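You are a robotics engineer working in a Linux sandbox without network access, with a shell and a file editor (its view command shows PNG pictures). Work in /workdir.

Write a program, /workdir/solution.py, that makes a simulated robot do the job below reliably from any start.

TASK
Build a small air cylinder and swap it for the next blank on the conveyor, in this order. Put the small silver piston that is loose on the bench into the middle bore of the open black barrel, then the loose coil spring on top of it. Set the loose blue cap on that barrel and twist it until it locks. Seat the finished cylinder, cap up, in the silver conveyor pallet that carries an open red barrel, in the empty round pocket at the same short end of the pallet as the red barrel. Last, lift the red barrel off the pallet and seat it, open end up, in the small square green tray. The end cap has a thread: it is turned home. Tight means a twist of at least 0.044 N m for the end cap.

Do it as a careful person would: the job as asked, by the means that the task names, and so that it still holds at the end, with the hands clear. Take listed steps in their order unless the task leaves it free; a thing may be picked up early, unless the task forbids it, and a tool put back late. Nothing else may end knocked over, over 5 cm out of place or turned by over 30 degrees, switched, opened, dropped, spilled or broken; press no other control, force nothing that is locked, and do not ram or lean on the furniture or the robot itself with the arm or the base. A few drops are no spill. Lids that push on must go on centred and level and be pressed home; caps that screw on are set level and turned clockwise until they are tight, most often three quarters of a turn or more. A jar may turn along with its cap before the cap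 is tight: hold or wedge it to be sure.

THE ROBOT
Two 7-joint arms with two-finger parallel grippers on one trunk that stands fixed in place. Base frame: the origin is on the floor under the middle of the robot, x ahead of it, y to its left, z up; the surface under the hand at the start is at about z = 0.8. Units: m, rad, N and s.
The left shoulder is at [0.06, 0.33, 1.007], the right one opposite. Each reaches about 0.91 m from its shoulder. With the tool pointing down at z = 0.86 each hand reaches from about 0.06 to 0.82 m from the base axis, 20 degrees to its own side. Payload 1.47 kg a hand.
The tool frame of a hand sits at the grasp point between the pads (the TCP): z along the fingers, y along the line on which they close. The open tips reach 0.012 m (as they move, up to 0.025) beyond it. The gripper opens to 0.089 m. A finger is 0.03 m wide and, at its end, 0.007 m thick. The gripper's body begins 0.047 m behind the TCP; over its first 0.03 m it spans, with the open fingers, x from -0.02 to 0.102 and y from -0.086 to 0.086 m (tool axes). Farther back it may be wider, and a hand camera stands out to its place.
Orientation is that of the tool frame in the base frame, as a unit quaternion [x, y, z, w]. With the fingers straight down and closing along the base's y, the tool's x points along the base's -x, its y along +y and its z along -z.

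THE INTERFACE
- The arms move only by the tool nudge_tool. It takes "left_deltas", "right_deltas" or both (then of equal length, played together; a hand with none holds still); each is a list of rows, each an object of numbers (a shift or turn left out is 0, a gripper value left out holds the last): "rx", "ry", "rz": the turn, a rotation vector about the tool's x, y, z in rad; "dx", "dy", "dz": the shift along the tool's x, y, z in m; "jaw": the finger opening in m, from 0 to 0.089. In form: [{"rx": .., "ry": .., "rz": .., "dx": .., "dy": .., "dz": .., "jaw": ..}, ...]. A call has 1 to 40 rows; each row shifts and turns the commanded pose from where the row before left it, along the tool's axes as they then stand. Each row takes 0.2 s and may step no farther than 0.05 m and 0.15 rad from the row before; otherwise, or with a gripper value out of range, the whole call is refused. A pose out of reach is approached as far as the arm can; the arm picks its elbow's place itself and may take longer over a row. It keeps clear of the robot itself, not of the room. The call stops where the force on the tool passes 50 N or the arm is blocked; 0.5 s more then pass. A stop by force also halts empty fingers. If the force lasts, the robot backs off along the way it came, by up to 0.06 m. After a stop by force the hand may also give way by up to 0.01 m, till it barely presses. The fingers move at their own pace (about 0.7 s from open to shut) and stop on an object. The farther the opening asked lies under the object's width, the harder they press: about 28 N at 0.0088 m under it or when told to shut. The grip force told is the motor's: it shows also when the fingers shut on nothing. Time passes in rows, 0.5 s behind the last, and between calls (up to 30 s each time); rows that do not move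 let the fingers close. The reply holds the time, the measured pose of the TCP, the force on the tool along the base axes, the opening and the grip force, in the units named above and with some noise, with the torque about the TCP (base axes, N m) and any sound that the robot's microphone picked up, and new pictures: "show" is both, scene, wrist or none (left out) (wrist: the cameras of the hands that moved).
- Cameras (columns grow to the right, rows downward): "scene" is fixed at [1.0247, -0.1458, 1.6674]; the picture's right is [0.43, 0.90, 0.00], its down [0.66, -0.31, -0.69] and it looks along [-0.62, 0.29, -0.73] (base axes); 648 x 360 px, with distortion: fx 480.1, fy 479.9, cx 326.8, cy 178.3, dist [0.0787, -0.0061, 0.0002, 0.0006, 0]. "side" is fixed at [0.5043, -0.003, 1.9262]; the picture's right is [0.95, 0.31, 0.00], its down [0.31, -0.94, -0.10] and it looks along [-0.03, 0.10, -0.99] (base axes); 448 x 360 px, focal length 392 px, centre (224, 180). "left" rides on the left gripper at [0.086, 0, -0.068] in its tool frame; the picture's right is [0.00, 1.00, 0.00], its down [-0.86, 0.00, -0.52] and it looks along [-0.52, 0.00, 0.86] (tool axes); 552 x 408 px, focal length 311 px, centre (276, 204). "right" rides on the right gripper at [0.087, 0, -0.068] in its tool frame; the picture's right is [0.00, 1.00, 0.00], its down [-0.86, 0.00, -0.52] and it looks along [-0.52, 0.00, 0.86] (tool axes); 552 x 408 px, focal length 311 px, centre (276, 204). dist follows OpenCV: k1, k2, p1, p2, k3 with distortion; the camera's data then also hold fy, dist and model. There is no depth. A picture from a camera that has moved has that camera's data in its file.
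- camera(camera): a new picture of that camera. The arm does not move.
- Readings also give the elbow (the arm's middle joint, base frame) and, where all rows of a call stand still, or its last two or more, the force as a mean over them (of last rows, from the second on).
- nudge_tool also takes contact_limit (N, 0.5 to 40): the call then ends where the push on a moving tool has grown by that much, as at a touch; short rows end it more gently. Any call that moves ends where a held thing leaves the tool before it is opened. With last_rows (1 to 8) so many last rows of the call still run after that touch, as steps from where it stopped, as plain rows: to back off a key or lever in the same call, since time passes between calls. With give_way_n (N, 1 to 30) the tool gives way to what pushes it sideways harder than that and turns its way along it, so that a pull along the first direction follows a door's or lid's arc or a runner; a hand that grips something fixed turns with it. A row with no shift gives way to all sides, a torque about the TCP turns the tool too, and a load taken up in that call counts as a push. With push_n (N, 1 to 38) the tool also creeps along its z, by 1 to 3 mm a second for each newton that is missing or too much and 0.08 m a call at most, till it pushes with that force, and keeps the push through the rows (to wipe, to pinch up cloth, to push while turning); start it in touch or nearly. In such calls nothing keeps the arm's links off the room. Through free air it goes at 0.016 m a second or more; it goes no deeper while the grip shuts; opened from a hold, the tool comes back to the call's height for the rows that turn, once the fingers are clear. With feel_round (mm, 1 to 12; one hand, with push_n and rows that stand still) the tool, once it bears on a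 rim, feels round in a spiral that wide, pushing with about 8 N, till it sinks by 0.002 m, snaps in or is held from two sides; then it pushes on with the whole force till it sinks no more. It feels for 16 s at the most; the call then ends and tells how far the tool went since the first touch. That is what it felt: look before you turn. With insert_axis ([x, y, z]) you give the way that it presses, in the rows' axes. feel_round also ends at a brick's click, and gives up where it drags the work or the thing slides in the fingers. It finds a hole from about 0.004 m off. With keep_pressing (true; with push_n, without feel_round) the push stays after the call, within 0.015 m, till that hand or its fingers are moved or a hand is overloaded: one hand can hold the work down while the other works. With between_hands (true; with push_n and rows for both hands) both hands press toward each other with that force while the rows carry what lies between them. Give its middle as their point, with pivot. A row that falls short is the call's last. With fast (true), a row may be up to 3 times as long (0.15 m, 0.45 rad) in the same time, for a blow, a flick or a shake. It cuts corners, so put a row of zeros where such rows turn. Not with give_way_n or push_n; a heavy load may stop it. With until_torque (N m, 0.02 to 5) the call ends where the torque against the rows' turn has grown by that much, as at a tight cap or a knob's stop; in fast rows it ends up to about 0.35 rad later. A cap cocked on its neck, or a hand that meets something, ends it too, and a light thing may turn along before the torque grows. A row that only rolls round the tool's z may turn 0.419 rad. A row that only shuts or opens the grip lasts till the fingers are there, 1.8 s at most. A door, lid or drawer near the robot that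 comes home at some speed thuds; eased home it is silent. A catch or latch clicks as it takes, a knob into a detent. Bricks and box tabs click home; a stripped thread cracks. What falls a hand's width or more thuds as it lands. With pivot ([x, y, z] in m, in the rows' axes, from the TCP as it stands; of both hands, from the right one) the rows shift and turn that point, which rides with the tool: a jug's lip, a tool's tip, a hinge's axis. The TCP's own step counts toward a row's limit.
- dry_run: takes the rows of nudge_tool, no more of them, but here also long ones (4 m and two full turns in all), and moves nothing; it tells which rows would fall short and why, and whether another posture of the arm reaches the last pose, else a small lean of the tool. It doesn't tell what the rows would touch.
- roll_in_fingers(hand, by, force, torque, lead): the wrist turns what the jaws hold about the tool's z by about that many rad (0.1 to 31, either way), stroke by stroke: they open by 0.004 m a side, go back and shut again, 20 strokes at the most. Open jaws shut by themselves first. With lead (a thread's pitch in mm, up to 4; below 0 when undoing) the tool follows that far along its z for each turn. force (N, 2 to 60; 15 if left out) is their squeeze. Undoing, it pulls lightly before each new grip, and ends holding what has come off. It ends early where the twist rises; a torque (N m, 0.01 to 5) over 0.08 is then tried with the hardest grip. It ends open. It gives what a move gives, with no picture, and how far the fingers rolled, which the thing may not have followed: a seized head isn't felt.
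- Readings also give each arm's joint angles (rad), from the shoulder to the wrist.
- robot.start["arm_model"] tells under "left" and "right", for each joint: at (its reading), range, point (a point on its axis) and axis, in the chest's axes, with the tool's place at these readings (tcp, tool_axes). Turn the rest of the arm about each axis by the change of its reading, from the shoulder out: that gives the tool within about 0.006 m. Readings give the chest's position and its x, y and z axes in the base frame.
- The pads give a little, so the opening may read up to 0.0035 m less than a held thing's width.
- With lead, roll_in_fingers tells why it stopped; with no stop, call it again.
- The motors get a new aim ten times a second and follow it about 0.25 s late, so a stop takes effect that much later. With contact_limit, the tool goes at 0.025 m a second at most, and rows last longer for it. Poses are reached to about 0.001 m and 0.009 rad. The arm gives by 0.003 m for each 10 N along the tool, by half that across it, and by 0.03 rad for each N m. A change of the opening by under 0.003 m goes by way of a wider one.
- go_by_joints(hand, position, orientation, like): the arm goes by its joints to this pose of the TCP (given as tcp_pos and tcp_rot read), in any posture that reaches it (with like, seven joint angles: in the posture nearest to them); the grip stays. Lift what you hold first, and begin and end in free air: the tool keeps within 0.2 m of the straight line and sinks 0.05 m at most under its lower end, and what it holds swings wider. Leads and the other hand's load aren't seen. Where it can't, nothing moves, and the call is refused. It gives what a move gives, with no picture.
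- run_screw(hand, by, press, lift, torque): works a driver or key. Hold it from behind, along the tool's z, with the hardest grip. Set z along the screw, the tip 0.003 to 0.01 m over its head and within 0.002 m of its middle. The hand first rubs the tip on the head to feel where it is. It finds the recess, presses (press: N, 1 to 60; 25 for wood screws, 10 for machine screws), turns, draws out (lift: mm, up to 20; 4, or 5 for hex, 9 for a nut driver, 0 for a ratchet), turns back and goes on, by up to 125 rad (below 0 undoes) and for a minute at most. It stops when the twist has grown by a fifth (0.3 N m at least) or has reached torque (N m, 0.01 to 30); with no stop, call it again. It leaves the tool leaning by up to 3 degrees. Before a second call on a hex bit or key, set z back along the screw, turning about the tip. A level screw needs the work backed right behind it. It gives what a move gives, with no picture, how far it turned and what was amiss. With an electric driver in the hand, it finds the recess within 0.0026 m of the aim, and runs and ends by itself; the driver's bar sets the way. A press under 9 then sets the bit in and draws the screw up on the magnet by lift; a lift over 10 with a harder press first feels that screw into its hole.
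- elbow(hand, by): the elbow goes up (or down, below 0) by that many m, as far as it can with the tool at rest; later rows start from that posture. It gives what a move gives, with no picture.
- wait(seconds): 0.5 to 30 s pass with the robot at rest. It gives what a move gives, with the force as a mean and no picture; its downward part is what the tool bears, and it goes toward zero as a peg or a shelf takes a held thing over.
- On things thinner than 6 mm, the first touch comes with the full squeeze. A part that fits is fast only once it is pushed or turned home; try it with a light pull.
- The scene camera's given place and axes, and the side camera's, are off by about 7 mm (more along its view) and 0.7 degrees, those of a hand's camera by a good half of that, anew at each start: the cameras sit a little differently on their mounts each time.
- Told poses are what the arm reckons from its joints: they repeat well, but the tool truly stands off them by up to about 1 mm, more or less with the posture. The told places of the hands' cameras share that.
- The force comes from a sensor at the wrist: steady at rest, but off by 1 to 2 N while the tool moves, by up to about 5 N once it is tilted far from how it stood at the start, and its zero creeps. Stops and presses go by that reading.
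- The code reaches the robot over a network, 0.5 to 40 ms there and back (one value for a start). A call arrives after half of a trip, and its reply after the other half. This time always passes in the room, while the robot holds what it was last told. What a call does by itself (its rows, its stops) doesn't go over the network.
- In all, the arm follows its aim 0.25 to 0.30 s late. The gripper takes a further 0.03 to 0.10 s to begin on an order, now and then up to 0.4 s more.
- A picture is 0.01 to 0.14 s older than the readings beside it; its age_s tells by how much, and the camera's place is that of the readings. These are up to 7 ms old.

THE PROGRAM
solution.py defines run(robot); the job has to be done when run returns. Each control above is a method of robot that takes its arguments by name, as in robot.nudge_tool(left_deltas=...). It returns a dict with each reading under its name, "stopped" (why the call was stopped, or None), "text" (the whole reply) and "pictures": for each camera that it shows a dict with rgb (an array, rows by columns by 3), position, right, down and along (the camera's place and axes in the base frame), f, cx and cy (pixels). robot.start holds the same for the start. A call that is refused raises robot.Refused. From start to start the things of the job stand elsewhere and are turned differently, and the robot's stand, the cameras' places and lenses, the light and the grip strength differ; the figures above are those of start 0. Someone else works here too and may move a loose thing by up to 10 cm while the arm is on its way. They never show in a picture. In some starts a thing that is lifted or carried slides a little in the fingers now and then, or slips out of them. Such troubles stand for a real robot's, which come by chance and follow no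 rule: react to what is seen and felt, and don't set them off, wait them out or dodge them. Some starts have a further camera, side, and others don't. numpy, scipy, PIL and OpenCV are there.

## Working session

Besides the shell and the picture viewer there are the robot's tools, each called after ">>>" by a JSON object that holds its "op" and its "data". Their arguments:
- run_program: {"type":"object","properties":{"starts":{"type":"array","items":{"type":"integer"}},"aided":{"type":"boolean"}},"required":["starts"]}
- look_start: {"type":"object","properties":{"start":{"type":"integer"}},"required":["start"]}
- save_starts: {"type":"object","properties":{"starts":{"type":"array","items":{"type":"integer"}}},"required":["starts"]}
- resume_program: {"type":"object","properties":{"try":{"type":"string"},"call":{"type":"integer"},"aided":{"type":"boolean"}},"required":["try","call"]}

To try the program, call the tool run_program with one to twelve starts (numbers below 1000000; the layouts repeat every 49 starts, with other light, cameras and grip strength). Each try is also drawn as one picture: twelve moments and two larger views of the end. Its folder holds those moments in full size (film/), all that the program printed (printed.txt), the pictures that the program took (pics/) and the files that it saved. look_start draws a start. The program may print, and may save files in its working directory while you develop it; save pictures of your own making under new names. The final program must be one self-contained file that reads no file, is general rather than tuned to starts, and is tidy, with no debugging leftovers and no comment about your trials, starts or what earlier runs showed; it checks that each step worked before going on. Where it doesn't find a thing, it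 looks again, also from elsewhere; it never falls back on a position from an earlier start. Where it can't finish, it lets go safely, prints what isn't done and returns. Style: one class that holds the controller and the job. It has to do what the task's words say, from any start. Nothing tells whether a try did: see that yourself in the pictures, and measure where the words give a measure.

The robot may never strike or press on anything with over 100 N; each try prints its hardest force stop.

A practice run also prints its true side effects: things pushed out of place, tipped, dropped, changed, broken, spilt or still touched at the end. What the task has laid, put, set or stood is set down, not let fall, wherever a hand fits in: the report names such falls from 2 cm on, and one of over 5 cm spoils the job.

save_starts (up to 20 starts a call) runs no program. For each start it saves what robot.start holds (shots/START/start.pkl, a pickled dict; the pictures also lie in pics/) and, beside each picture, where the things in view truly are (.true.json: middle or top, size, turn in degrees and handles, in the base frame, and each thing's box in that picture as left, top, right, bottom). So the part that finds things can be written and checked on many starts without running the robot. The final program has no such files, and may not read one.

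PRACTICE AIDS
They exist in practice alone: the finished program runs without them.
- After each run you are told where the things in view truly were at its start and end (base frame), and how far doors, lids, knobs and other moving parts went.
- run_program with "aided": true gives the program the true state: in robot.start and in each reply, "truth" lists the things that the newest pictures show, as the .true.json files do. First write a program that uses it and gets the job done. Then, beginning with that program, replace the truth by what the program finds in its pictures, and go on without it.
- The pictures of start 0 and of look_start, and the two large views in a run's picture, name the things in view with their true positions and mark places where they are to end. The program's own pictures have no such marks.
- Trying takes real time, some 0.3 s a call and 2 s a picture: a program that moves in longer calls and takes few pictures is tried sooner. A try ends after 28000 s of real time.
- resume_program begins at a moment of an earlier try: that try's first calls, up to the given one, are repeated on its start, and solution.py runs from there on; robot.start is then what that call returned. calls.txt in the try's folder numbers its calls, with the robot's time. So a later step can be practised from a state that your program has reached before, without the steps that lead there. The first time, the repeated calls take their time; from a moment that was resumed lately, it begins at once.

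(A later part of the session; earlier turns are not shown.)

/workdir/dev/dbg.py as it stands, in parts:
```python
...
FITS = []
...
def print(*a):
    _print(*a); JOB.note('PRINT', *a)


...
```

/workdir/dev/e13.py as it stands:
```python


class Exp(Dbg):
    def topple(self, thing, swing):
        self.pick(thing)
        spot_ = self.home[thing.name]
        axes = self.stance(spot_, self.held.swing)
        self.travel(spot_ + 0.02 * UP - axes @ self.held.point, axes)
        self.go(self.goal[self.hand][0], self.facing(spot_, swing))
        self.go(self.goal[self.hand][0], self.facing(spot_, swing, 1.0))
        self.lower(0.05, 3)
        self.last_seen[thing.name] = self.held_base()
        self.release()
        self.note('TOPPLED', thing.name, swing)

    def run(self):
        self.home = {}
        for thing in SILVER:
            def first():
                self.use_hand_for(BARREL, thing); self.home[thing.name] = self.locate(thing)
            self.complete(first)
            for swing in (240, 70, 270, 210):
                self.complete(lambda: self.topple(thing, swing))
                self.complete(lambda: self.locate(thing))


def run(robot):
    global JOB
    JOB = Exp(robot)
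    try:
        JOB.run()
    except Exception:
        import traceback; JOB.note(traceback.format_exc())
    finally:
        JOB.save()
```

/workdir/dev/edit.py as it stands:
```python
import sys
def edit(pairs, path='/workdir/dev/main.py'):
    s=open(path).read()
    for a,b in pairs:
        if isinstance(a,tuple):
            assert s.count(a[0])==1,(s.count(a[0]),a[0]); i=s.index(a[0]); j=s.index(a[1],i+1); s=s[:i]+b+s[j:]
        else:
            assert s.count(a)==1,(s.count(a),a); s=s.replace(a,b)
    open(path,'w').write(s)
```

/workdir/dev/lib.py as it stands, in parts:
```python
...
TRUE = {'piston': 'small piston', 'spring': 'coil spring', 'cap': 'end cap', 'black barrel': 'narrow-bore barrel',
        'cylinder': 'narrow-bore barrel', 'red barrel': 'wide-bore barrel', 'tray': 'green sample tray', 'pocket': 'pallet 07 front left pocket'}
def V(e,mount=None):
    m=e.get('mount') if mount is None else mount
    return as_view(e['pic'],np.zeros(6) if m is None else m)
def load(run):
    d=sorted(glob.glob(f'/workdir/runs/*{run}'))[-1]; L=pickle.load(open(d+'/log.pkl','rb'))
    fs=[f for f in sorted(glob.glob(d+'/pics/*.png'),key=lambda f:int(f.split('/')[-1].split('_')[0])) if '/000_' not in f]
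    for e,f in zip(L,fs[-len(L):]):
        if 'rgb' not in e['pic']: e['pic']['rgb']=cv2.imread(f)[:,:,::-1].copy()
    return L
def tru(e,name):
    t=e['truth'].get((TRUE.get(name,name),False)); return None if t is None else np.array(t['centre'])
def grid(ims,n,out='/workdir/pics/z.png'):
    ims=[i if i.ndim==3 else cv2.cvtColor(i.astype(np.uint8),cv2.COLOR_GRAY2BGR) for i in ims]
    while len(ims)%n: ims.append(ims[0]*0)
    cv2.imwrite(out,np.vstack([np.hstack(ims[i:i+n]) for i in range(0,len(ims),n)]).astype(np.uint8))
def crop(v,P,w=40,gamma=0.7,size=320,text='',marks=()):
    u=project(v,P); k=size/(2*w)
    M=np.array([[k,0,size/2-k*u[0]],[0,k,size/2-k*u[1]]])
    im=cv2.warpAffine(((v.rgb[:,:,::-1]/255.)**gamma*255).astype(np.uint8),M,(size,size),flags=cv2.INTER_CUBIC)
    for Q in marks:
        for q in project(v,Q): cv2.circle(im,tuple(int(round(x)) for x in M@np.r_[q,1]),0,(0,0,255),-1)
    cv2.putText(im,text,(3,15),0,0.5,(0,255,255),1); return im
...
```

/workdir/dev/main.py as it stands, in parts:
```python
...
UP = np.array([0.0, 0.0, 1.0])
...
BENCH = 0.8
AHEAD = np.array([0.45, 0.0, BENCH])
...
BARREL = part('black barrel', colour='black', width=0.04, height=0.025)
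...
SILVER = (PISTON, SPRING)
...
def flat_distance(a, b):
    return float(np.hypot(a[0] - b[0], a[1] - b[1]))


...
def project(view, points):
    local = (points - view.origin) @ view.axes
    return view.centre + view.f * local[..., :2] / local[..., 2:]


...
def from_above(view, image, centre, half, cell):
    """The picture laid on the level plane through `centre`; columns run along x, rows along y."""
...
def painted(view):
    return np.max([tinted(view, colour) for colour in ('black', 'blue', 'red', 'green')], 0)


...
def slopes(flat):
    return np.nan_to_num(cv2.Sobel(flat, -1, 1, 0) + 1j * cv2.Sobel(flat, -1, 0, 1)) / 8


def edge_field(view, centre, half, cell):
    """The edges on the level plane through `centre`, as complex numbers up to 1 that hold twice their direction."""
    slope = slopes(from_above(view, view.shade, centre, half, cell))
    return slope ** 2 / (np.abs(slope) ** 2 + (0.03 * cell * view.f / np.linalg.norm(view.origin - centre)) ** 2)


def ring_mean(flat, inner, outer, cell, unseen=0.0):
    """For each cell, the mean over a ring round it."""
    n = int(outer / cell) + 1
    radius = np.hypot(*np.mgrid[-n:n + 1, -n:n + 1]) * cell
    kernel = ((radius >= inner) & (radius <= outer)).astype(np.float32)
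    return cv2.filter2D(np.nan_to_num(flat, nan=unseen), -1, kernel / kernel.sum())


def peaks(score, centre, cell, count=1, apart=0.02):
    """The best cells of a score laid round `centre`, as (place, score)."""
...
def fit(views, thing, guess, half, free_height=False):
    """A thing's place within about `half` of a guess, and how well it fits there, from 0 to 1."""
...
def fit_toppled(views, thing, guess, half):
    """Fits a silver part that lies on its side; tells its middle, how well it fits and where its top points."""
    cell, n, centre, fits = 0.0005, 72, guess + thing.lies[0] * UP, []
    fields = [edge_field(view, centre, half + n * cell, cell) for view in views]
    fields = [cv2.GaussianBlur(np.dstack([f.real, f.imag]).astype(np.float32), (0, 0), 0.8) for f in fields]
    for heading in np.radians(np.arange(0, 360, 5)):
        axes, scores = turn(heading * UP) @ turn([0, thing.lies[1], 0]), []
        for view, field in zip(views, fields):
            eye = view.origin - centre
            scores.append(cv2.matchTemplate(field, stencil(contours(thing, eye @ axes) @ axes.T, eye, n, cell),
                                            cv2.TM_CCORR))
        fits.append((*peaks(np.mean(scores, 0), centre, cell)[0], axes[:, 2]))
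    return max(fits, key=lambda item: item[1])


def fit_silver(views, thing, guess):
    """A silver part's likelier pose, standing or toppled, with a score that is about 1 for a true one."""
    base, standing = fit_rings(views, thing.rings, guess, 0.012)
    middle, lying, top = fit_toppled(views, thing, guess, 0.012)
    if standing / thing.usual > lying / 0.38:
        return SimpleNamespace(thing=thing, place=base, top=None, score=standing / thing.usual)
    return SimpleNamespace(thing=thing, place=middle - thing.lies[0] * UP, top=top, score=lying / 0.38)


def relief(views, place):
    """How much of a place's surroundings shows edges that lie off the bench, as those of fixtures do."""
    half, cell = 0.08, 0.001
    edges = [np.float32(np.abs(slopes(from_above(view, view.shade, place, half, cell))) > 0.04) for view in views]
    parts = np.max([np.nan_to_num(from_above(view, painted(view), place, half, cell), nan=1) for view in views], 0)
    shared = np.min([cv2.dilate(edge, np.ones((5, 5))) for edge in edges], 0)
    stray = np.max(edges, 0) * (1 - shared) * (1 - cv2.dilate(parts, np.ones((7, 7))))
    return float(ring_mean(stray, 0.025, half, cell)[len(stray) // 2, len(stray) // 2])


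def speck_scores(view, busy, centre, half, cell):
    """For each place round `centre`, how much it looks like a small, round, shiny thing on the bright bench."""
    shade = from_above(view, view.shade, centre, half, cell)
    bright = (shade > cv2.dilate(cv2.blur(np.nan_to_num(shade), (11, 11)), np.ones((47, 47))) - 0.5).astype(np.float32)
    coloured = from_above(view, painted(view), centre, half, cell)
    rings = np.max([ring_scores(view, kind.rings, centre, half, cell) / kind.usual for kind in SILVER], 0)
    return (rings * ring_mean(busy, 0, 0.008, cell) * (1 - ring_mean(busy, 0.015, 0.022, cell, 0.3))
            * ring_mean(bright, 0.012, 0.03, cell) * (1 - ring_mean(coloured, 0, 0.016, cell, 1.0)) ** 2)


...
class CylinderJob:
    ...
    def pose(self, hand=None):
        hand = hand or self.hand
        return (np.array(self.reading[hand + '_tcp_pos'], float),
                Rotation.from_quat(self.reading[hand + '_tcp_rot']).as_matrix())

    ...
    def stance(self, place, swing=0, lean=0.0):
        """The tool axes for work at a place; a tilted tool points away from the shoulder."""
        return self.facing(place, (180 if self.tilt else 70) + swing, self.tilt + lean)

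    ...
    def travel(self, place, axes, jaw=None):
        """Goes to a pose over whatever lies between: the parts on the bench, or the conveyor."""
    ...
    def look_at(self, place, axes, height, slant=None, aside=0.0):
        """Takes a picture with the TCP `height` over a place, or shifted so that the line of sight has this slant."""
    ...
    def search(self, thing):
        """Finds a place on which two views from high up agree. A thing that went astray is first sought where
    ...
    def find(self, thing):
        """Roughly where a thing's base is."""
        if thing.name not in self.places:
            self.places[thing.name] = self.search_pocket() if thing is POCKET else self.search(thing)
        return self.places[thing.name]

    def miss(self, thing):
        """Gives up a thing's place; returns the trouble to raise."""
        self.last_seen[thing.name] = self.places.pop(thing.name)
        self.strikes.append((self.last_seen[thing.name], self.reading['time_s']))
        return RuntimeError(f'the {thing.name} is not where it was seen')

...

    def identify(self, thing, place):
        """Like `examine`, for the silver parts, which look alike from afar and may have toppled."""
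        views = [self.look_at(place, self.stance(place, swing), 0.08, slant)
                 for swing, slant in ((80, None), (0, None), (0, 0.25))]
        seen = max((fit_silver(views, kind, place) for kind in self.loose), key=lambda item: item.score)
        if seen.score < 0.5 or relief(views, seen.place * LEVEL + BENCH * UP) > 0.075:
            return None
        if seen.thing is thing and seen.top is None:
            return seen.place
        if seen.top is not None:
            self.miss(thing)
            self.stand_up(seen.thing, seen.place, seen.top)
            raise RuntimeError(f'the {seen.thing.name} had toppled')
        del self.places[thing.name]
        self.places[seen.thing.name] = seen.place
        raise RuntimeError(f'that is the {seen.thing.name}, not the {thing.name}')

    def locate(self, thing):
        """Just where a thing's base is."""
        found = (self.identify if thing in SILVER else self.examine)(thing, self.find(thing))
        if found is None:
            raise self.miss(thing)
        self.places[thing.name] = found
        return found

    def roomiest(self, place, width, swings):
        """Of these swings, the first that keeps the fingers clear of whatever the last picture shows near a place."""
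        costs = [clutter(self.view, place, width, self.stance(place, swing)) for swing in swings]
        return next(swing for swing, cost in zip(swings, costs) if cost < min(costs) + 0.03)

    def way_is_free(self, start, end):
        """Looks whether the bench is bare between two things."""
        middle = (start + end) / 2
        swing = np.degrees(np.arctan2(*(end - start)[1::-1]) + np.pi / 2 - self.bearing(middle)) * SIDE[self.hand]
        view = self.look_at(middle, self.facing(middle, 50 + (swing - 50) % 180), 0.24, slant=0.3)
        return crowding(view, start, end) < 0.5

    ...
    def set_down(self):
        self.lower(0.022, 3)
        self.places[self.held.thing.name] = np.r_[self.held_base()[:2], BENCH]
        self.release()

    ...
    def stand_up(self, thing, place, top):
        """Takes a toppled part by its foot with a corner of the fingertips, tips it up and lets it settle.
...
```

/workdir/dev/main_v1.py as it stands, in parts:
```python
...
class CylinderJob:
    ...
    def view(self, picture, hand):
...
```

```bash
cd /workdir; grep -vE " look |overview of|stops so far| msg " runs/028_start0/say.txt | cut -c1-170 | sed -n '71,175p' | awk '!/stopped on its way/' | head -70; grep -m3 -B6 -A6 "STOP call.*-0\.[78]" runs/028_start0/say.txt | grep -v "stops so far" | cut -c1-170 | head -30
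```

```text
 453.2    found piston [ 0.5389 -0.3118  0.8   ] off [  92.9 -113.8] tilt 102
 464.4    stand up piston [ 0.5454 -0.3133  0.8   ] 95.0 off [  99.4 -115.3] tilt 102 yaw -106.0
 475.5    located piston None [('piston lying', 0.76), ('spring lying', 0.68), ('relief', 0.031)]
 475.5 PRINT Trouble: the fingers missed the piston.
 488.8    found piston [ 0.5388 -0.4085  0.8   ] off [  92.8 -210.5] tilt 102
 498.7    located piston None [('piston lying', 0.92), ('spring lying', 0.67), ('relief', 0.112)]
 498.7 PRINT Trouble: the piston is not where it was seen.
 508.4    found piston [ 0.5346 -0.4088  0.8   ] off [  88.6 -210.8] tilt 102
 517.8    located piston None [('piston lying', 0.92), ('spring lying', 0.69), ('relief', 0.108)]
 517.8 PRINT Trouble: the piston is not where it was seen.
 543.6    found piston [ 0.6429 -0.4081  0.8   ] off [ 196.9 -210.1] tilt 102
 554.6    located piston None [('piston lying', 0.98), ('spring', 0.7), ('relief', 0.1)]
 554.6 PRINT Trouble: the piston is not where it was seen.
 604.8       NOW end cap [0.705, -0.651, 0.829] tilt 0 was [0.319, -0.2, 0.804]
 604.8       NOW end cap [0.705, -0.705, 0.829] tilt 0 was [0.705, -0.651, 0.829]
 608.7       NOW end cap [0.705, -0.651, 0.829] tilt 0 was [0.705, -0.705, 0.829]
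 608.7       NOW end cap [0.705, -0.705, 0.829] tilt 0 was [0.705, -0.651, 0.829]
 612.7       NOW end cap [0.705, -0.651, 0.829] tilt 0 was [0.705, -0.705, 0.829]
 612.7       NOW end cap [0.705, -0.705, 0.829] tilt 0 was [0.705, -0.651, 0.829]
 618.2       NOW end cap [0.319, -0.2, 0.804] tilt 0 was [0.705, -0.705, 0.829]
 629.0       NOW end cap [0.705, -0.651, 0.829] tilt 0 was [0.319, -0.2, 0.804]
 629.0       NOW end cap [0.705, -0.705, 0.829] tilt 0 was [0.705, -0.651, 0.829]
 636.1       NOW end cap [0.319, -0.2, 0.804] tilt 0 was [0.705, -0.705, 0.829]
 642.7       NOW end cap [0.705, -0.651, 0.829] tilt 0 was [0.319, -0.2, 0.804]
 642.7       NOW end cap [0.705, -0.705, 0.829] tilt 0 was [0.705, -0.651, 0.829]
 648.2       NOW end cap [0.705, -0.651, 0.829] tilt 0 was [0.705, -0.705, 0.829]
 663.0       NOW end cap [0.705, -0.705, 0.829] tilt 0 was [0.705, -0.651, 0.829]
 666.7       NOW end cap [0.705, -0.651, 0.829] tilt 0 was [0.705, -0.705, 0.829]
 735.4       NOW end cap [0.705, -0.705, 0.829] tilt 0 was [0.705, -0.651, 0.829]
 744.4       NOW end cap [0.705, -0.651, 0.829] tilt 0 was [0.705, -0.705, 0.829]
 748.2       NOW end cap [0.705, -0.705, 0.829] tilt 0 was [0.705, -0.651, 0.829]
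 752.0       NOW end cap [0.705, -0.651, 0.829] tilt 0 was [0.705, -0.705, 0.829]
 756.7       NOW end cap [0.319, -0.2, 0.804] tilt 0 was [0.705, -0.651, 0.829]
 761.5       NOW end cap [0.705, -0.651, 0.829] tilt 0 was [0.319, -0.2, 0.804]
 761.5       NOW end cap [0.705, -0.705, 0.829] tilt 0 was [0.705, -0.651, 0.829]
 765.4       NOW end cap [0.705, -0.651, 0.829] tilt 0 was [0.705, -0.705, 0.829]
 772.0       NOW end cap [0.319, -0.2, 0.804] tilt 0 was [0.705, -0.651, 0.829]
 824.0       NOW end cap [0.705, -0.651, 0.829] tilt 0 was [0.319, -0.2, 0.804]
 824.0       NOW end cap [0.705, -0.705, 0.829] tilt 0 was [0.705, -0.651, 0.829]
 828.2    found piston [ 0.544  -0.7354  0.8   ] off [  98.  -537.4] tilt 102
 841.8 STOP call 491 right [0.5418, -0.7593, 0.8757] F [-0.9, 2.9, 1.3] jaw 0.0891 0.0 stopped in row 3 (right hand): the arm was blocked (hand on something outside); the
 841.8    located piston None []
 853.1 STOP call 499 right [0.5421, -0.7596, 0.8754] F [-1.0, 3.4, 1.0] jaw 0.0891 0.1 stopped in row 3 (right hand): the arm was blocked (hand on something outside); the
 853.1    located piston None []
 864.3 STOP call 507 right [0.5426, -0.7597, 0.8763] F [0.3, 2.9, 1.1] jaw 0.0891 0.1 stopped in row 3 (right hand): the arm was blocked (hand on something outside); the 
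 864.3    located piston None []
 876.8 STOP call 516 right [0.5422, -0.7596, 0.8764] F [-0.8, 3.9, 1.4] jaw 0.0891 0.1 stopped in row 3 (right hand): the arm was blocked (hand on something outside); the
 876.8    located piston None []
 889.5 STOP call 525 right [0.5421, -0.7594, 0.8765] F [-0.2, 2.8, 0.5] jaw 0.0891 0.0 stopped in row 3 (right hand): the arm was blocked (hand on something outside); the
 889.5    located piston None []
 900.8 STOP call 533 right [0.5417, -0.7592, 0.8753] F [-0.3, 2.9, 0.9] jaw 0.0891 0.1 stopped in row 3 (right hand): the arm was blocked (hand on something outside); the
 900.8    located piston None []
 912.1 STOP call 541 right [0.5413, -0.7592, 0.8755] F [0.1, 2.3, 0.6] jaw 0.0891 0.1 stopped in row 3 (right hand): the arm was blocked (hand on something outside); the 
 912.1    located piston None []
 912.1 STEP call 541 right
 922.0 STOP call 548 right [0.5412, -0.7593, 0.8764] F [0.0, 2.7, 0.9] jaw 0.0891 0.1 stopped in row 3 (right hand): the force on the tool passed its limit at 50 N (the r
 922.0    located piston None []
 932.7 STOP call 556 right [0.541, -0.759, 0.8767] F [-0.4, 3.3, 0.8] jaw 0.0888 0.0 stopped in row 3 (right hand): the force on the tool passed its limit at 50 N (the re
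 932.7    located piston None []
 943.3 STOP call 564 right [0.5395, -0.7594, 0.8767] F [-0.6, 3.5, 1.0] jaw 0.0888 0.0 stopped in row 3 (right hand): the force on the tool passed its limit at 52 N (the 
 943.3    located piston None []
 954.0 STOP call 572 right [0.5414, -0.7592, 0.8775] F [-0.7, 2.8, 0.6] jaw 0.0888 0.1 stopped in row 3 (right hand): the force on the tool passed its limit at 51 N (the 
 954.0    located piston None []
 964.6 STOP call 580 right [0.5405, -0.759, 0.8766] F [-0.4, 3.2, 1.2] jaw 0.0888 0.0 stopped in row 3 (right hand): the force on the tool passed its limit at 53 N (the r
 964.6    located piston None []
 975.3 STOP call 588 right [0.5411, -0.7589, 0.8766] F [-0.5, 2.9, 1.0] jaw 0.0888 0.2 stopped in row 3 (right hand): the force on the tool passed its limit at 52 N (the 
 975.3    located piston None []
 985.9 STOP call 596 right [0.5397, -0.7592, 0.8769] F [-0.6, 4.0, 1.1] jaw 0.0888 0.0 stopped in row 3 (right hand): the force on the tool passed its limit at 52 N (the 
 985.9    located piston None []
 996.5 STOP call 604 right [0.5404, -0.7591, 0.878] F [-0.1, 3.0, 1.0] jaw 0.0891 0.0 stopped in row 3 (right hand): the force on the tool passed its limit at 53 N (the r
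 838.6 msg call 488 right [0.5436, -0.735, 0.8807] F [1.0, 0.1, -0.1] jaw 0.0888 0.1 
 838.6 look 156 identify<locate call 489
 840.1 msg call 490 right [0.5408, -0.7594, 0.8777] F [5.2, 29.6, 1.9] jaw 0.0888 0.0 
 841.8 STOP call 491 right [0.5418, -0.7593, 0.8757] F [-0.9, 2.9, 1.3] jaw 0.0891 0.0 stopped in row 3 (right hand): the arm was blocked (hand on something outside); the
 841.8    located piston None []
 841.8 PRINT Trouble: the hand was stopped on its way.
 842.5 msg call 492 right [0.5421, -0.7586, 0.8829] F [-1.0, 4.8, -1.7] jaw 0.0885 0.2 
 845.7 msg call 493 right [0.545, -0.7362, 0.8804] F [1.3, 1.8, 0.3] jaw 0.0888 0.0 
--
 846.9 look 157 identify<locate call 495
 850.0 msg call 496 right [0.5443, -0.7356, 0.8792] F [0.6, 0.4, 0.0] jaw 0.0888 0.1 
 850.0 look 158 identify<locate call 497
 851.4 msg call 498 right [0.5413, -0.7594, 0.8764] F [4.7, 31.1, 1.5] jaw 0.0885 0.2 
 853.1 STOP call 499 right [0.5421, -0.7596, 0.8754] F [-1.0, 3.4, 1.0] jaw 0.0891 0.1 stopped in row 3 (right hand): the arm was blocked (hand on something outside); the
 853.1    located piston None []
 853.1 PRINT Trouble: the hand was stopped on its way.
 853.8 msg call 500 right [0.5415, -0.7584, 0.8822] F [-1.0, 3.8, -2.5] jaw 0.0885 0.1 
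 857.0 msg call 501 right [0.545, -0.7359, 0.8794] F [1.1, 1.7, 0.0] jaw 0.0888 0.1 
--
 858.2 look 159 identify<locate call 503
 861.2 msg call 504 right [0.5445, -0.7357, 0.8804] F [0.9, 0.5, -0.2] jaw 0.0888 0.1 
 861.2 look 160 identify<locate call 505
 862.7 msg call 506 right [0.5415, -0.7596, 0.8778] F [6.1, 29.2, 1.4] jaw 0.0888 0.0 
 864.3 STOP call 507 right [0.5426, -0.7597, 0.8763] F [0.3, 2.9, 1.1] jaw 0.0891 0.1 stopped in row 3 (right hand): the arm was blocked (hand on something outside); the 
 864.3    located piston None []
 864.3 PRINT Trouble: the hand was stopped on its way.
 865.1 msg call 508 right [0.5431, -0.7583, 0.883] F [-0.5, 3.7, -1.6] jaw 0.0885 0.0 
 868.3 msg call 509 right [0.5449, -0.7349, 0.8784] F [-0.1, 2.3, -0.8] jaw 0.0885 0.1 
```

```bash
cd /workdir/dev; cat > t.py <<'E'
from lib import *
L=load('028_start0'); ims=[]
idx=[i for i,e in enumerate(L) if e['tag'].startswith('identify')]
print(idx[:45])
for k in (12,15,21,33):
    for i in idx[k:k+3]:
        e=L[i]; ims.append(crop(V(e),tru(e,'piston'),w=40,size=200,text=str(i)))
grid(ims,6)
E
python t.py
```

```text
[7, 8, 9, 11, 12, 13, 14, 15, 16, 19, 20, 21, 24, 25, 26, 29, 30, 31, 32, 33, 34, 35, 36, 37, 40, 41, 42, 43, 44, 45, 48, 49, 50, 51, 52, 53, 56, 57, 58, 61, 62, 63, 66, 67, 68]
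```

View /workdir/pics/z.png

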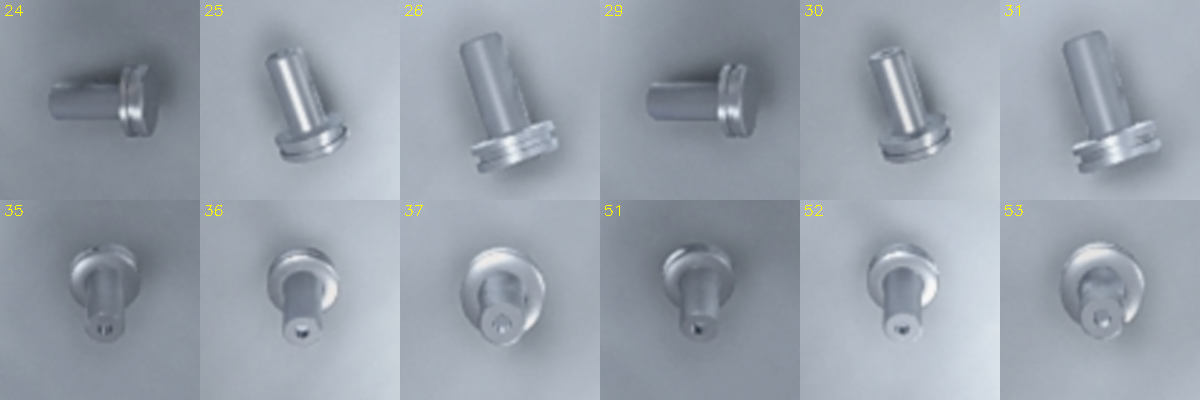

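```bash
cd /workdir/dev; cat > t.py <<'E'
from lib import *
D=pickle.load(open('/tmp/close.pkl','rb'))
L=load('028_start0'); idx=[i for i,e in enumerate(L) if e['tag'].startswith('identify') and i<150]
for k in range(0,len(idx)-2,3):
    E=[L[i] for i in idx[k:k+3]]; guess=np.r_[E[1]['pose'][0][:2],BENCH]; kind=tt=None
    for n in('piston','spring'):
        t=E[2]['truth'].get((TRUE[n],False))
        if t and flat_distance(t['centre'],guess)<0.012: kind=n+('L' if t['tilt']>20 else ''); tt=t
    D.append(dict(name=f'028:{idx[k]}',pics=[dict(pic=e['pic'],mount=e['mount']) for e in E],guess=guess,kind=kind,t=tt))
pickle.dump(D,open('/tmp/close2.pkl','wb'))
rows={}
for i,d in enumerate(D):
    vs=[V(e) for e in d['pics']][::2]
    F=[fit(vs,k,d['guess'],0.012) for k in SILVER]
    if d['kind'] in('piston','spring'):
        k=d['kind']=='spring'; T=fit_toppled(vs,SILVER[k],d['guess'],0.012)[1] if i%2 else np.nan
        rows.setdefault(d['kind'],[]).append([F[0][1]/.39,F[1][1]/.46,T/.38,flat_distance(F[k][0],d['t']['centre'])*1000, F[k][1]/SILVER[k].usual-F[1-k][1]/SILVER[1-k].usual, F[k][1]/SILVER[k].usual-T/.38])
    elif d['kind'] or '026_start11' not in d['name']:
        T=[fit_toppled(vs,k,d['guess'],0.012) for k in SILVER]; f=T[d['kind']=='springL']
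        print(d['name'],d['kind'],np.array([F[0][1]/.39,F[1][1]/.46,T[0][1]/.38,T[1][1]/.38]),*([((f[0]-d['t']['centre'])*1000).round(1)[:2],np.degrees(np.arctan2(*f[2][1::-1])).round()] if d['kind'] else [d['guess'][:2]]))
for k in('piston','spring'): print(k); print(np.nanpercentile(np.array(rows[k]),[0,10,50,90,100],axis=0))
E
time python t.py
```

```text
019_start0:11 None [0.03 0.03 0.08 0.07] [ 0.44 -0.19]
019_start3:11 None [0.66 0.35 0.44 0.4 ] [ 0.53 -0.06]
019_start4:62 None [0.27 0.18 0.38 0.38] [ 0.26 -0.64]
019_start8:22 None [0.44 0.36 0.87 0.76] [ 0.54 -0.31]
021_start10:151 None [0.32 0.27 0.64 0.45] [0.26 0.13]
021_start10:161 None [0.35 0.28 0.65 0.46] [0.26 0.14]
021_start14:20 pistonL [0.42 0.34 1.44 0.91] [ 1.  -0.6] 175.0
021_start4:20 pistonL [0.25 0.23 1.15 1.18] [0.7 2.2] 80.0
021_start4:26 pistonL [0.34 0.25 1.13 1.12] [-0.1  2.4] 80.0
021_start8:31 pistonL [0.52 0.38 0.91 0.53] [0.1 0.1] -140.0
021_start8:37 None [0.48 0.38 0.87 0.77] [ 0.54 -0.32]
021_start8:43 pistonL [0.53 0.47 0.9  0.55] [-0.4 -0.3] -140.0
021_start8:115 pistonL [0.56 0.42 0.98 0.62] [0.1 0.1] -140.0
022_start4:6 None [0.37 0.18 0.41 0.5 ] [ 0.26 -0.2 ]
026_start11:27 springL [0.3  0.26 0.59 0.67] [-0.5  0.9] 115.0
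026_start11:36 springL [0.35 0.35 0.57 0.66] [-1.   0.9] 115.0
026_start17:22 None [0.3  0.3  0.55 0.64] [ 0.24 -0.05]
028:24 pistonL [0.36 0.4  1.12 0.94] [-0.8  0.1] 145.0
028:29 pistonL [0.34 0.4  1.22 0.92] [-0.4  0.1] 145.0
028:32 None [0.58 0.56 0.46 0.31] [ 0.47 -0.2 ]
028:40 pistonL [0.34 0.38 1.05 0.79] [ 0.1 -0.8] -45.0
028:43 None [0.47 0.6  0.5  0.34] [ 0.46 -0.2 ]
028:56 pistonL [0.33 0.26 1.   1.08] [-0.6  0.8] 120.0
028:61 pistonL [0.39 0.33 1.01 1.09] [-0.4  0.6] 115.0
028:66 None [0.49 0.26 0.81 0.8 ] [ 0.48 -0.12]
028:72 None [0.39 0.36 0.84 0.73] [ 0.54 -0.31]
028:78 None [0.82 0.67 0.92 0.66] [ 0.54 -0.41]
028:83 None [0.8  0.59 0.9  0.65] [ 0.54 -0.41]
028:92 None [0.76 0.74 0.96 0.86] [ 0.64 -0.41]
piston
[[ 0.51  0.4   0.43  0.14 -0.02  0.07]
 [ 0.64  0.46  0.44  0.26  0.11  0.14]
 [ 0.87  0.55  0.47  0.88  0.28  0.43]
 [ 1.02  0.65  0.6   1.55  0.41  0.52]
 [ 1.16  0.69  0.72  2.67  0.53  0.56]]
spring
[[0.51 0.73 0.3  0.02 0.14 0.33]
 [0.56 0.82 0.3  0.34 0.22 0.42]
 [0.62 1.   0.4  0.94 0.36 0.56]
 [0.71 1.08 0.52 1.69 0.47 0.64]
 [0.73 1.28 0.6  2.03 0.56 0.76]]
real	1m1.788s
user	1m1.093s
sys	0m0.946s
```

```bash
cd /workdir/dev; cat > t.py <<'E'
from lib import *
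import os,re
P=[]
for d in sorted(glob.glob('/workdir/runs/02[12568]*')):
    if not os.path.exists(d+'/log.pkl'): continue
    name=d.split('/')[-1]; L=load(name); last=None; seen=[]
    for l in open(d+'/say.txt'):
        m=re.search(r' look (\d+) ',l)
        if m: last=int(m.group(1))
        m=re.search(r'found (piston|spring) \[ *(\S+) +(\S+) ',l)
        if m and last is not None and last<len(L):
            p=np.array([float(m.group(2)),float(m.group(3)),BENCH]); e=L[last]
            mount=next((x['mount'] for x in L if x['hand']==e['hand'] and x['mount'] is not None),None)
            if mount is None or sum(flat_distance(p,q)<0.015 for q in seen)>=2: continue
            b=V(e,mount); best=None
            for j,x in enumerate(L):
                if x['hand']==e['hand'] and x['tag'].startswith('overview') and abs(j-last)<12 and j!=last:
                    a=V(x,mount); u=project(a,p)
                    if 90<u[0]<460 and 70<u[1]<270 and 0.12<flat_distance(a.origin,b.origin)<0.3 and (best is None or abs(j-last)<best[0]): best=(abs(j-last),a)
            if not best: continue
            seen.append(p)
            true=any(t is not None and flat_distance(t,p)<0.02 for t in(tru(e,'piston'),tru(e,'spring')))
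            P.append((name,last,true,p,[best[1],b]))
pickle.dump(P,open('/tmp/pairs.pkl','wb'))
def rel(views, place, half, cell, thr, dil):
    edges = [np.float32(np.abs(slopes(from_above(view, view.shade, place, half, cell))) > thr) for view in views]
    parts = np.max([np.nan_to_num(from_above(view, painted(view), place, half, cell), nan=1) for view in views], 0)
    shared = np.min([cv2.dilate(edge, np.ones((dil, dil))) for edge in edges], 0)
    stray = np.max(edges, 0) * (1 - shared) * (1 - cv2.dilate(parts, np.ones((7, 7))))
    return float(ring_mean(stray, 0.025, half, cell)[len(stray) // 2, len(stray) // 2])
R=np.array([[rel(v,p,*a) for a in((0.08,0.001,0.04,5),(0.08,0.001,0.025,5),(0.1,0.001,0.03,5),(0.06,0.001,0.03,5))] for n,l,t,p,v in P])*100
for r,(n,l,t,p,v) in zip(R,P):
    if not t or r[0]>2.5: print(n,l,t,p[:2],r)
print(np.percentile(R[[p[2] for p in P]],[50,90,100],axis=0),len(P))
E
time python t.py
```

```text
021_start10 145 False [0.26 0.13] [10.8  13.8  11.95 13.31]
021_start10 160 False [0.26 0.14] [0.98 1.37 1.17 2.08]
021_start10 263 False [0.77 0.33] [10.66 15.78 12.46 13.52]
021_start17 15 True [ 0.26 -0.13] [4.64 6.95 4.08 8.07]
021_start8 36 False [ 0.54 -0.32] [0.06 0.22 1.3  0.06]
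026_start11 43 False [ 0.54 -0.46] [ 9.87 12.11 11.81 10.76]
026_start11 56 False [ 0.64 -0.46] [10.55 10.74 11.29 14.43]
026_start11 71 False [ 0.54 -0.46] [14.66 15.13 14.44 14.37]
026_start17 1 True [ 0.26 -0.13] [6.1  8.33 9.98 6.61]
026_start17 19 False [ 0.24 -0.05] [ 5.57  8.32  6.83 10.37]
028_start0 65 False [ 0.48 -0.12] [2.41 1.63 1.25 3.5 ]
028_start0 71 False [ 0.54 -0.31] [3.52 5.33 5.1  0.65]
028_start0 77 False [ 0.54 -0.41] [11.41 14.46 12.93 12.73]
028_start0 82 False [ 0.53 -0.41] [14.11 15.59 14.25 12.12]
028_start0 91 False [ 0.64 -0.41] [10.39 11.48 11.22 15.43]
028_start0 154 False [ 0.54 -0.74] [12.14 13.34 11.43 15.85]
028_start0 232 True [ 0.29 -0.05] [3.29 5.51 4.64 3.81]
028_start0 243 True [ 0.26 -0.04] [3.68 6.2  3.97 5.73]
028_start0 251 False [ 0.25 -0.05] [3.66 5.66 3.41 8.22]
028_start0 269 False [ 0.48 -0.12] [2.01 1.21 1.05 2.91]
028_start0 418 False [ 0.54 -0.73] [12.   13.36 11.58 15.29]
[[0.18 0.43 0.62 0.04]
 [2.28 2.77 2.41 3.81]
 [6.1  8.33 9.98 8.07]] 58
real	0m24.438s
user	0m22.838s
sys	0m1.467s
```

```bash
cd /workdir/dev; cat > t.py <<'E'
from lib import *
P=pickle.load(open('/tmp/pairs.pkl','rb'))
def tall(views, place, half, win, lo):
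    cell=0.001
    def match(h):
        a, b = (edge_field(view, place + h * UP, half, cell) for view in views)
        return cv2.blur((a * b.conj()).real.astype(np.float32), (win, win))
    base=np.max([match(h) for h in (-0.002,0,0.002)],0)
    m=np.max([match(h) for h in np.arange(lo, 0.1, 0.002)], 0)
    parts = np.max([np.nan_to_num(from_above(view, painted(view), place+0.02*UP, half, cell), nan=0) for view in views], 0)
    t=np.maximum(m-np.maximum(base,0),0)
    return t
R=[];ims=[]
for n,l,t,p,v in P:
    T=tall(v,p,0.08,21,0.034); c=80
    r=[ring_mean(T,0,0.075,0.001)[c,c],T[20:-20,20:-20].max(),np.percentile(T,90)]
    R.append(r)
    if not t or r[0]>0.03: print(n,l,t,p[:2],np.array(r)*100)
R=np.array(R)*100
print(np.percentile(R[[p[2] for p in P]],[50,90,100],axis=0),len(P))
E
time python t.py
```

```text
021_start10 145 False [0.26 0.13] [ 2.37 20.56  9.72]
021_start10 160 False [0.26 0.14] [ 0.71 14.6   0.89]
021_start10 263 False [0.77 0.33] [ 1.63 21.66  9.37]
021_start15 10 True [ 0.49 -0.21] [ 3.28 24.53 15.11]
021_start8 30 True [ 0.41 -0.25] [ 7.11 43.44 27.18]
021_start8 36 False [ 0.54 -0.32] [ 4.31 40.79 18.11]
021_start8 42 True [ 0.42 -0.25] [ 5.96 42.24 22.82]
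025_start10 5 True [ 0.45 -0.23] [ 5.11 34.19 23.84]
025_start10 16 True [ 0.51 -0.21] [ 3.79 33.75 13.45]
025_start4 21 True [ 0.43 -0.19] [ 5.28 27.77 18.07]
026_start11 24 True [ 0.39 -0.25] [ 8.18 34.78 26.94]
026_start11 33 True [ 0.39 -0.25] [13.06 44.07 40.12]
026_start11 43 False [ 0.54 -0.46] [ 7.77 57.39 24.34]
026_start11 56 False [ 0.64 -0.46] [11.92 43.64 26.95]
026_start11 71 False [ 0.54 -0.46] [ 7.14 48.4  22.95]
026_start15 12 True [ 0.49 -0.21] [ 3.29 24.16 15.02]
026_start17 19 False [ 0.24 -0.05] [ 1.15 11.26  4.25]
028_start0 10 True [ 0.44 -0.19] [ 6.79 56.24 24.99]
028_start0 18 True [ 0.45 -0.19] [ 8.81 53.26 29.59]
028_start0 23 True [ 0.46 -0.19] [ 8.33 49.36 28.87]
028_start0 39 True [ 0.44 -0.18] [ 8.14 55.18 29.68]
028_start0 55 True [ 0.45 -0.21] [ 7.77 36.88 28.58]
028_start0 65 False [ 0.48 -0.12] [ 4.5  57.36 15.08]
028_start0 71 False [ 0.54 -0.31] [ 1.18 22.9   5.75]
028_start0 77 False [ 0.54 -0.41] [ 7.84 58.93 25.65]
028_start0 82 False [ 0.53 -0.41] [ 6.89 56.45 26.14]
028_start0 91 False [ 0.64 -0.41] [10.73 49.   27.37]
028_start0 154 False [ 0.54 -0.74] [ 9.2  44.04 26.9 ]
028_start0 251 False [ 0.25 -0.05] [ 1.71 19.8   7.14]
028_start0 269 False [ 0.48 -0.12] [ 2.05 44.83  7.93]
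028_start0 418 False [ 0.54 -0.73] [ 8.   42.34 25.41]
[[ 1.61 24.16  9.61]
 [ 8.14 44.07 28.58]
 [13.06 56.24 40.12]] 58
real	0m5.054s
user	0m4.776s
sys	0m0.440s
```

```bash
cd /workdir/dev; cat > t.py <<'E'
from lib import *
P=pickle.load(open('/tmp/pairs.pkl','rb'))
def rel(views, place, drop):
    half,cell=0.08,0.001
    S=[from_above(view, view.shade, place, half, cell) for view in views]
    edges = [np.float32(np.abs(slopes(s)) > 0.04) for s in S]
    lit = np.min([cv2.dilate(np.nan_to_num(s), np.ones((9, 9))) > np.nanmedian(s[60:-60,60:-60]) - drop for s in S], 0)
    parts = np.max([np.nan_to_num(from_above(view, painted(view), place, half, cell), nan=1) for view in views], 0)
    shared = np.min([cv2.dilate(edge, np.ones((5, 5))) for edge in edges], 0)
    stray = np.max(edges, 0) * (1 - shared) * (1 - cv2.dilate(parts, np.ones((7, 7)))) * lit
    return float(ring_mean(stray, 0.025, half, cell)[len(stray) // 2, len(stray) // 2])
R=np.array([[rel(v,p,a) for a in(9,0.5,0.35,0.2,0.1)] for n,l,t,p,v in P])*100
for r,(n,l,t,p,v) in zip(R,P):
    if not t or r[0]>2.5: print(n,l,t,p[:2],r)
print(np.percentile(R[[p[2] for p in P]],[50,90,100],axis=0),len(P))
D=pickle.load(open('/tmp/close2.pkl','rb'))
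R=np.array([[rel([V(e) for e in d['pics']][:2],d['guess'],a) for a in(9,0.5,0.35,0.2,0.1)] for d in D])*100
print(np.percentile(R[[d['kind'] is not None for d in D]],[50,90,100],axis=0)); print(R[[d['kind'] is None and d['guess'][1]<-0.38 and d['guess'][0]>0.5 for d in D]].min(0))
E
time python t.py
```

```text
021_start10 145 False [0.26 0.13] [10.8   8.57  2.62  1.03  0.  ]
021_start10 160 False [0.26 0.14] [0.98 0.94 0.92 0.91 0.55]
021_start10 263 False [0.77 0.33] [10.66 10.66 10.66 10.66 10.21]
021_start17 15 True [ 0.26 -0.13] [4.64 1.12 0.   0.   0.  ]
021_start8 36 False [ 0.54 -0.32] [0.06 0.06 0.   0.   0.  ]
026_start11 43 False [ 0.54 -0.46] [9.87 9.87 9.87 9.87 9.87]
026_start11 56 False [ 0.64 -0.46] [10.55 10.55 10.55 10.4  10.24]
026_start11 71 False [ 0.54 -0.46] [14.66 14.66 14.66 13.23 12.46]
026_start17 1 True [ 0.26 -0.13] [6.1  3.   0.02 0.   0.  ]
026_start17 19 False [ 0.24 -0.05] [5.57 5.57 5.57 5.49 2.9 ]
028_start0 65 False [ 0.48 -0.12] [2.41 2.41 2.41 2.03 1.56]
028_start0 71 False [ 0.54 -0.31] [3.52 3.4  3.29 2.77 0.21]
028_start0 77 False [ 0.54 -0.41] [11.41 11.41 11.41 11.41 11.35]
028_start0 82 False [ 0.53 -0.41] [14.11 14.11 14.11 14.11 13.97]
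028_start0 91 False [ 0.64 -0.41] [10.39  9.62  9.15  8.    6.63]
028_start0 154 False [ 0.54 -0.74] [12.14 10.87 10.4   8.88  7.34]
028_start0 232 True [ 0.29 -0.05] [3.29 0.08 0.08 0.08 0.  ]
028_start0 243 True [ 0.26 -0.04] [3.68 0.   0.   0.   0.  ]
028_start0 251 False [ 0.25 -0.05] [3.66 3.66 3.66 3.66 3.66]
028_start0 269 False [ 0.48 -0.12] [2.01 2.01 1.97 1.58 1.24]
028_start0 418 False [ 0.54 -0.73] [12.   11.13 10.42  8.73  7.25]
[[0.18 0.15 0.08 0.08 0.04]
 [2.28 1.21 0.83 0.79 0.72]
 [6.1  3.   2.28 2.27 2.21]] 58
[[0.29 0.29 0.26 0.17 0.09]
 [2.34 2.33 1.58 1.48 1.43]
 [6.75 5.7  2.76 2.35 2.28]]
[6.69 6.69 6.69 6.66 6.65]
real	0m42.172s
user	0m37.585s
sys	0m4.745s
```

```bash
cd /workdir/dev; cat > /tmp/e.py <<'E'
from edit import edit
edit([
(('def fit_silver(','def speck_scores('),'''def relief(views, place):
    """How much of a place's surroundings shows bright edges that lie off the bench, as those of fixtures do."""
    half, cell, n = 0.08, 0.001, 80
    edges, stray = [], 1.0
    for view in views:
        shade, parts = (from_above(view, image, place, half, cell) for image in (view.shade, painted(view)))
        edges.append(np.float32(np.abs(slopes(shade)) > 0.04))
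        bright = cv2.dilate(np.nan_to_num(shade), np.ones((9, 9))) > np.nanmedian(shade[60:-60, 60:-60]) - 0.35
        stray = stray * bright * (1 - cv2.dilate(np.nan_to_num(parts, nan=1), np.ones((7, 7))))
    shared = np.min([cv2.dilate(edge, np.ones((5, 5))) for edge in edges], 0)
    return float(ring_mean(stray * np.max(edges, 0) * (1 - shared), 0.025, half, cell)[n, n])


'''),
('''fits.append((*peaks(np.mean(scores, 0), centre, cell)[0], axes[:, 2]))''','''fits.append((*peaks(np.mean(scores, 0), guess, cell)[0], axes[:, 2]))'''),
('''tells its middle, how well it fits and where its top points."""''','''tells its place, how well it fits and where its top points."""'''),
(('    def identify(self','    def roomiest'),'''    def identify(self, thing, place):
        """Like `examine`, for the silver parts: these look like each other and like bolts, and they may have
        toppled. The hand only goes down where the bench is bare."""
        if relief([self.look_at(place, self.stance(place, swing), 0.24, slant=0.4) for swing in (0, 90)],
                  np.r_[place[:2], BENCH]) > 0.06:
            return None
        views = [self.look_at(place, self.stance(place, swing), 0.08, slant)
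                 for swing, slant in ((80, None), (0, None), (0, 0.25))]
        kind, found, score = max(((kind, *fit(views, kind, place, 0.012)) for kind in self.loose),
                                 key=lambda item: item[2] / item[0].usual)
        if score < 0.8 * kind.usual and thing.name in self.last_seen:
            middle, lying, top = fit_toppled(views, thing, place, 0.012)
            if lying > thing.lies[2] and lying / 0.38 > score / kind.usual:
                self.stand_up(thing, middle, top)
                raise RuntimeError(f'the {thing.name} had toppled')
        if score < 0.55 * kind.usual:
            return None
        if kind is not thing:
            self.places[kind.name] = found
            raise RuntimeError(f'that is the {kind.name}, not the {thing.name}')
        return found

    def locate(self, thing):
        """Just where a thing's base is. Its former place is given up unless the close look bears it out."""
        place = self.find(thing)
        try:
            del self.places[thing.name]
            found = (self.identify if thing in SILVER else self.examine)(thing, place)
            if found is None:
                raise RuntimeError(f'the {thing.name} is not where it was seen')
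        except RuntimeError:
            raise
        self.places[thing.name] = found
        return found

'''),
])
E
echo
```

```text
(no output)
```

```bash
cd /workdir/dev; python - <<'E'
s=open('/tmp/e.py').read()
i=s.index("        if score < 0.8 * kind.usual"); j=s.index("'''),\n])")
s=s[:i]+'''        if score < 0.8 * kind.usual:
            middle, lying, top = fit_toppled(views, thing, place, 0.012)
            if lying > 0.38 * max(score / kind.usual, 0.45):
                self.stand_up(thing, middle, top)
                raise RuntimeError(f'the {thing.name} had toppled')
        if score < 0.55 * kind.usual:
            return None
        if kind is not thing:
            del self.places[thing.name]
            self.places[kind.name] = found
            raise RuntimeError(f'that is the {kind.name}, not the {thing.name}')
        return found

    def locate(self, thing):
        """Just where a thing's base is. A place that a close look does not bear out is given up."""
        place = self.find(thing)
        try:
            found = (self.identify if thing in SILVER else self.examine)(thing, place)
        except RuntimeError:
            if self.places.get(thing.name) is place:
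                self.miss(thing)
            raise
        if found is None:
            raise self.miss(thing)
        self.places[thing.name] = found
        return found

'''+"'''),\n"+"""
('''        self.places, self.last_seen, self.strikes = {}, {}, []
''','''        self.places, self.last_seen, self.last_held, self.strikes = {}, {}, {}, []
'''),
('''            self.last_seen[name] = self.pose()[0]
''','''            self.last_seen[name] = self.last_held[name] = self.pose()[0]
'''),
('''        self.last_seen[thing.name] = place
''','''        self.last_seen[thing.name] = self.last_held[thing.name] = place
        self.strikes = []
'''),
(('        middle = self.last_seen.get(','        grid = sorted'),'''        middle = self.last_held.get(thing.name, self.places.get(BARREL.name, AHEAD))
        near = 0.15 if thing.name in self.last_held else 0.3
'''),
(('        views, near = self.overviews[:2]','        leads = [lead for view'),'''        views = self.overviews[:2] + self.overviews[2:][-4:]
        if thing.name in self.last_seen:
            lookouts[:0] = [(np.r_[self.last_seen[thing.name][:2], BENCH], swing) for swing in (60, 150)]
            views = []
'''),
('self.travel(goal + (depth + 0.008) * UP, axes, wide)','self.travel(goal + (depth + 0.03) * UP, axes, wide)'),
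('''to stand the {thing.name} up')
        self.set_down()
''','''to stand the {thing.name} up')
        self.set_down()
        self.places[thing.name] = np.r_[self.pose()[0][:2], BENCH]
'''),
])
edit([
(('_fit, _fit_mount, _print, _fit_silver','def relief'),'''_fit, _fit_mount, _print, _fit_toppled, _relief = fit, fit_mount, print, fit_toppled, relief


def fit_toppled(views, thing, *a):
    r = _fit_toppled(views, thing, *a); FITS.append(('lying', round(float(r[1]), 2))); return r


'''),
("'chest', 'stopped')","'chest', 'stopped', 'stops so far')"),
("if old and 'pallet' not in t['name']","if old and t.get('centre', [0])[0] < 0.68 and old.get('centre', [0])[0] < 0.68 and 'pallet' not in t['name']"),
("old = self.truth.get(k); self.truth[k] = t","old = self.truth.get(k)\\n            if t.get('centre', [0, 0])[1] < -0.6 and t['centre'][0] > 0.68: continue\\n            self.truth[k] = t"),
],'/workdir/dev/dbg.py')
"""
open('/tmp/e.py','w').write(s)
E
PYTHONPATH=. python /tmp/e.py; sed -i 's/^            for swing in (240, 70, 270, 210):/            for swing in (270, 210) if thing is PISTON else (240, 70, 270, 210):/' e13.py; sed -i 's/^class Exp(Dbg):/ATTEMPTS = 5\n\n\nclass Exp(Dbg):/' e13.py; cat main.py dbg.py e13.py > ../solution.py; python -c "exec(open('../solution.py').read())"; awk 'length>120' main.py
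```

```text
(no output)
```

>>> {"op": "run_program", "data": {"starts": [0], "aided": true}}

```text
start 0: the program ran to its end; ended at 1274 s after 817 calls; force stops 0; side effects: spring ready was dropped, not set down; picture: runs/029_start0/film.png
truly, at the start (base frame, m): small piston middle [0.444, -0.192, 0.811], turned 26.0 degrees; barrel black top [0.367, -0.074, 0.802], turned -153.0 degrees; coil spring middle [0.277, -0.046, 0.808], turned -3.0 degrees; narrow-bore barrel middle [0.367, -0.074, 0.812], turned -116.0 degrees; pallet 07 front left pocket top [0.711, 0.274, 0.965], turned -90.0 degrees; wide-bore barrel middle [0.711, 0.208, 0.977], turned -80.0 degrees; green sample tray top [0.518, -0.033, 0.804], turned 141.0 degrees; end cap middle [0.319, -0.2, 0.804], turned -90.0 degrees; relay module middle [0.489, -0.125, 0.821], turned -78.0 degrees; green sample tray middle [0.518, -0.033, 0.805], turned 141.0 degrees
truly, at the end (base frame, m): small piston middle [0.652, -0.072, 0.806], turned -153.0 degrees; barrel black top [0.368, -0.074, 0.802], turned -153.0 degrees; coil spring middle [0.307, -0.042, 0.808], turned 159.0 degrees; narrow-bore barrel middle [0.368, -0.074, 0.812], turned -116.0 degrees; pallet 07 front left pocket top [0.711, 0.274, 0.965], turned -90.0 degrees; wide-bore barrel middle [0.711, 0.208, 0.977], turned -80.0 degrees; green sample tray top [0.518, -0.033, 0.804], turned 141.0 degrees; end cap middle [0.319, -0.2, 0.804], turned -90.0 degrees; relay module middle [0.49, -0.124, 0.821], turned -77.0 degrees; green sample tray middle [0.518, -0.033, 0.805], turned 141.0 degrees; breaker box door middle [0.261, -0.083, 0.65], turned to 0.0 degrees (shut 0.0, open 100.0); left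 data plug middle [0.714, 0.011, 0.856], turned -90.0 degrees
truly, parts that move: left data plug front screw turns from 0 (shut) to 720 (open) degrees: 0 at the start, 0 to 0 on the way, 0 at the end; breaker box door turns from 0 (shut) to 100 (open) degrees: 0 at the start, 0 to 0 on the way, 0 at the end; circuit breaker turns from 0 (shut) to 50 (open) degrees: 50 at the start, 50 to 50 on the way, 50 at the end; belt start button slides from 0 (shut) to 3 (open) mm: -0 at the start, -0 to -0 on the way, -0 at the end; right data plug front screw turns from 0 (shut) to 720 (open) degrees: 0 at the start, 0 to 0 on the way, 0 at the end; main switch turns from 0 (shut) to 90 (open) degrees: 90 at the start, 90 to 90 on the way, 90 at the end; belt stop button slides from 0 (shut) to 3 (open) mm: -0 at the start, -0 to -0 on the way, -0 at the end; right data plug back screw turns from 0 (shut) to 720 (open) degrees: 0 at the start, 0 to 0 on the way, 0 at the end
Trouble: that is the spring, not the piston.
Trouble: the piston had toppled.
Trouble: the piston slipped out of the fingers.
Trouble: the piston had toppled.
Trouble: the piston had toppled.
Trouble: the fingers met something on the way to the piston.
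Trouble: the fingers missed the piston.
Trouble: the piston is not where it was seen.
Trouble: the piston is not where it was seen.
Trouble: the piston is not where it was seen.
Trouble: a pose is out of reach.
Trouble: it found no way there; nothing moved.
Trouble: a pose is out of reach.
Trouble: it found no way there; nothing moved.
Trouble: a pose is out of reach.
Trouble: the spring had toppled.
Trouble: a pose is out of reach.
Trouble: it found no way there; nothing moved.
Trouble: a pose is out of reach.
Trouble: a pose is out of reach.
Trouble: a pose is out of reach.
Trouble: a pose is out of reach.
Trouble: it found no way there; nothing moved.
Trouble: the spring had toppled.
Trouble: the spring had toppled.
Trouble: the spring had toppled.
```

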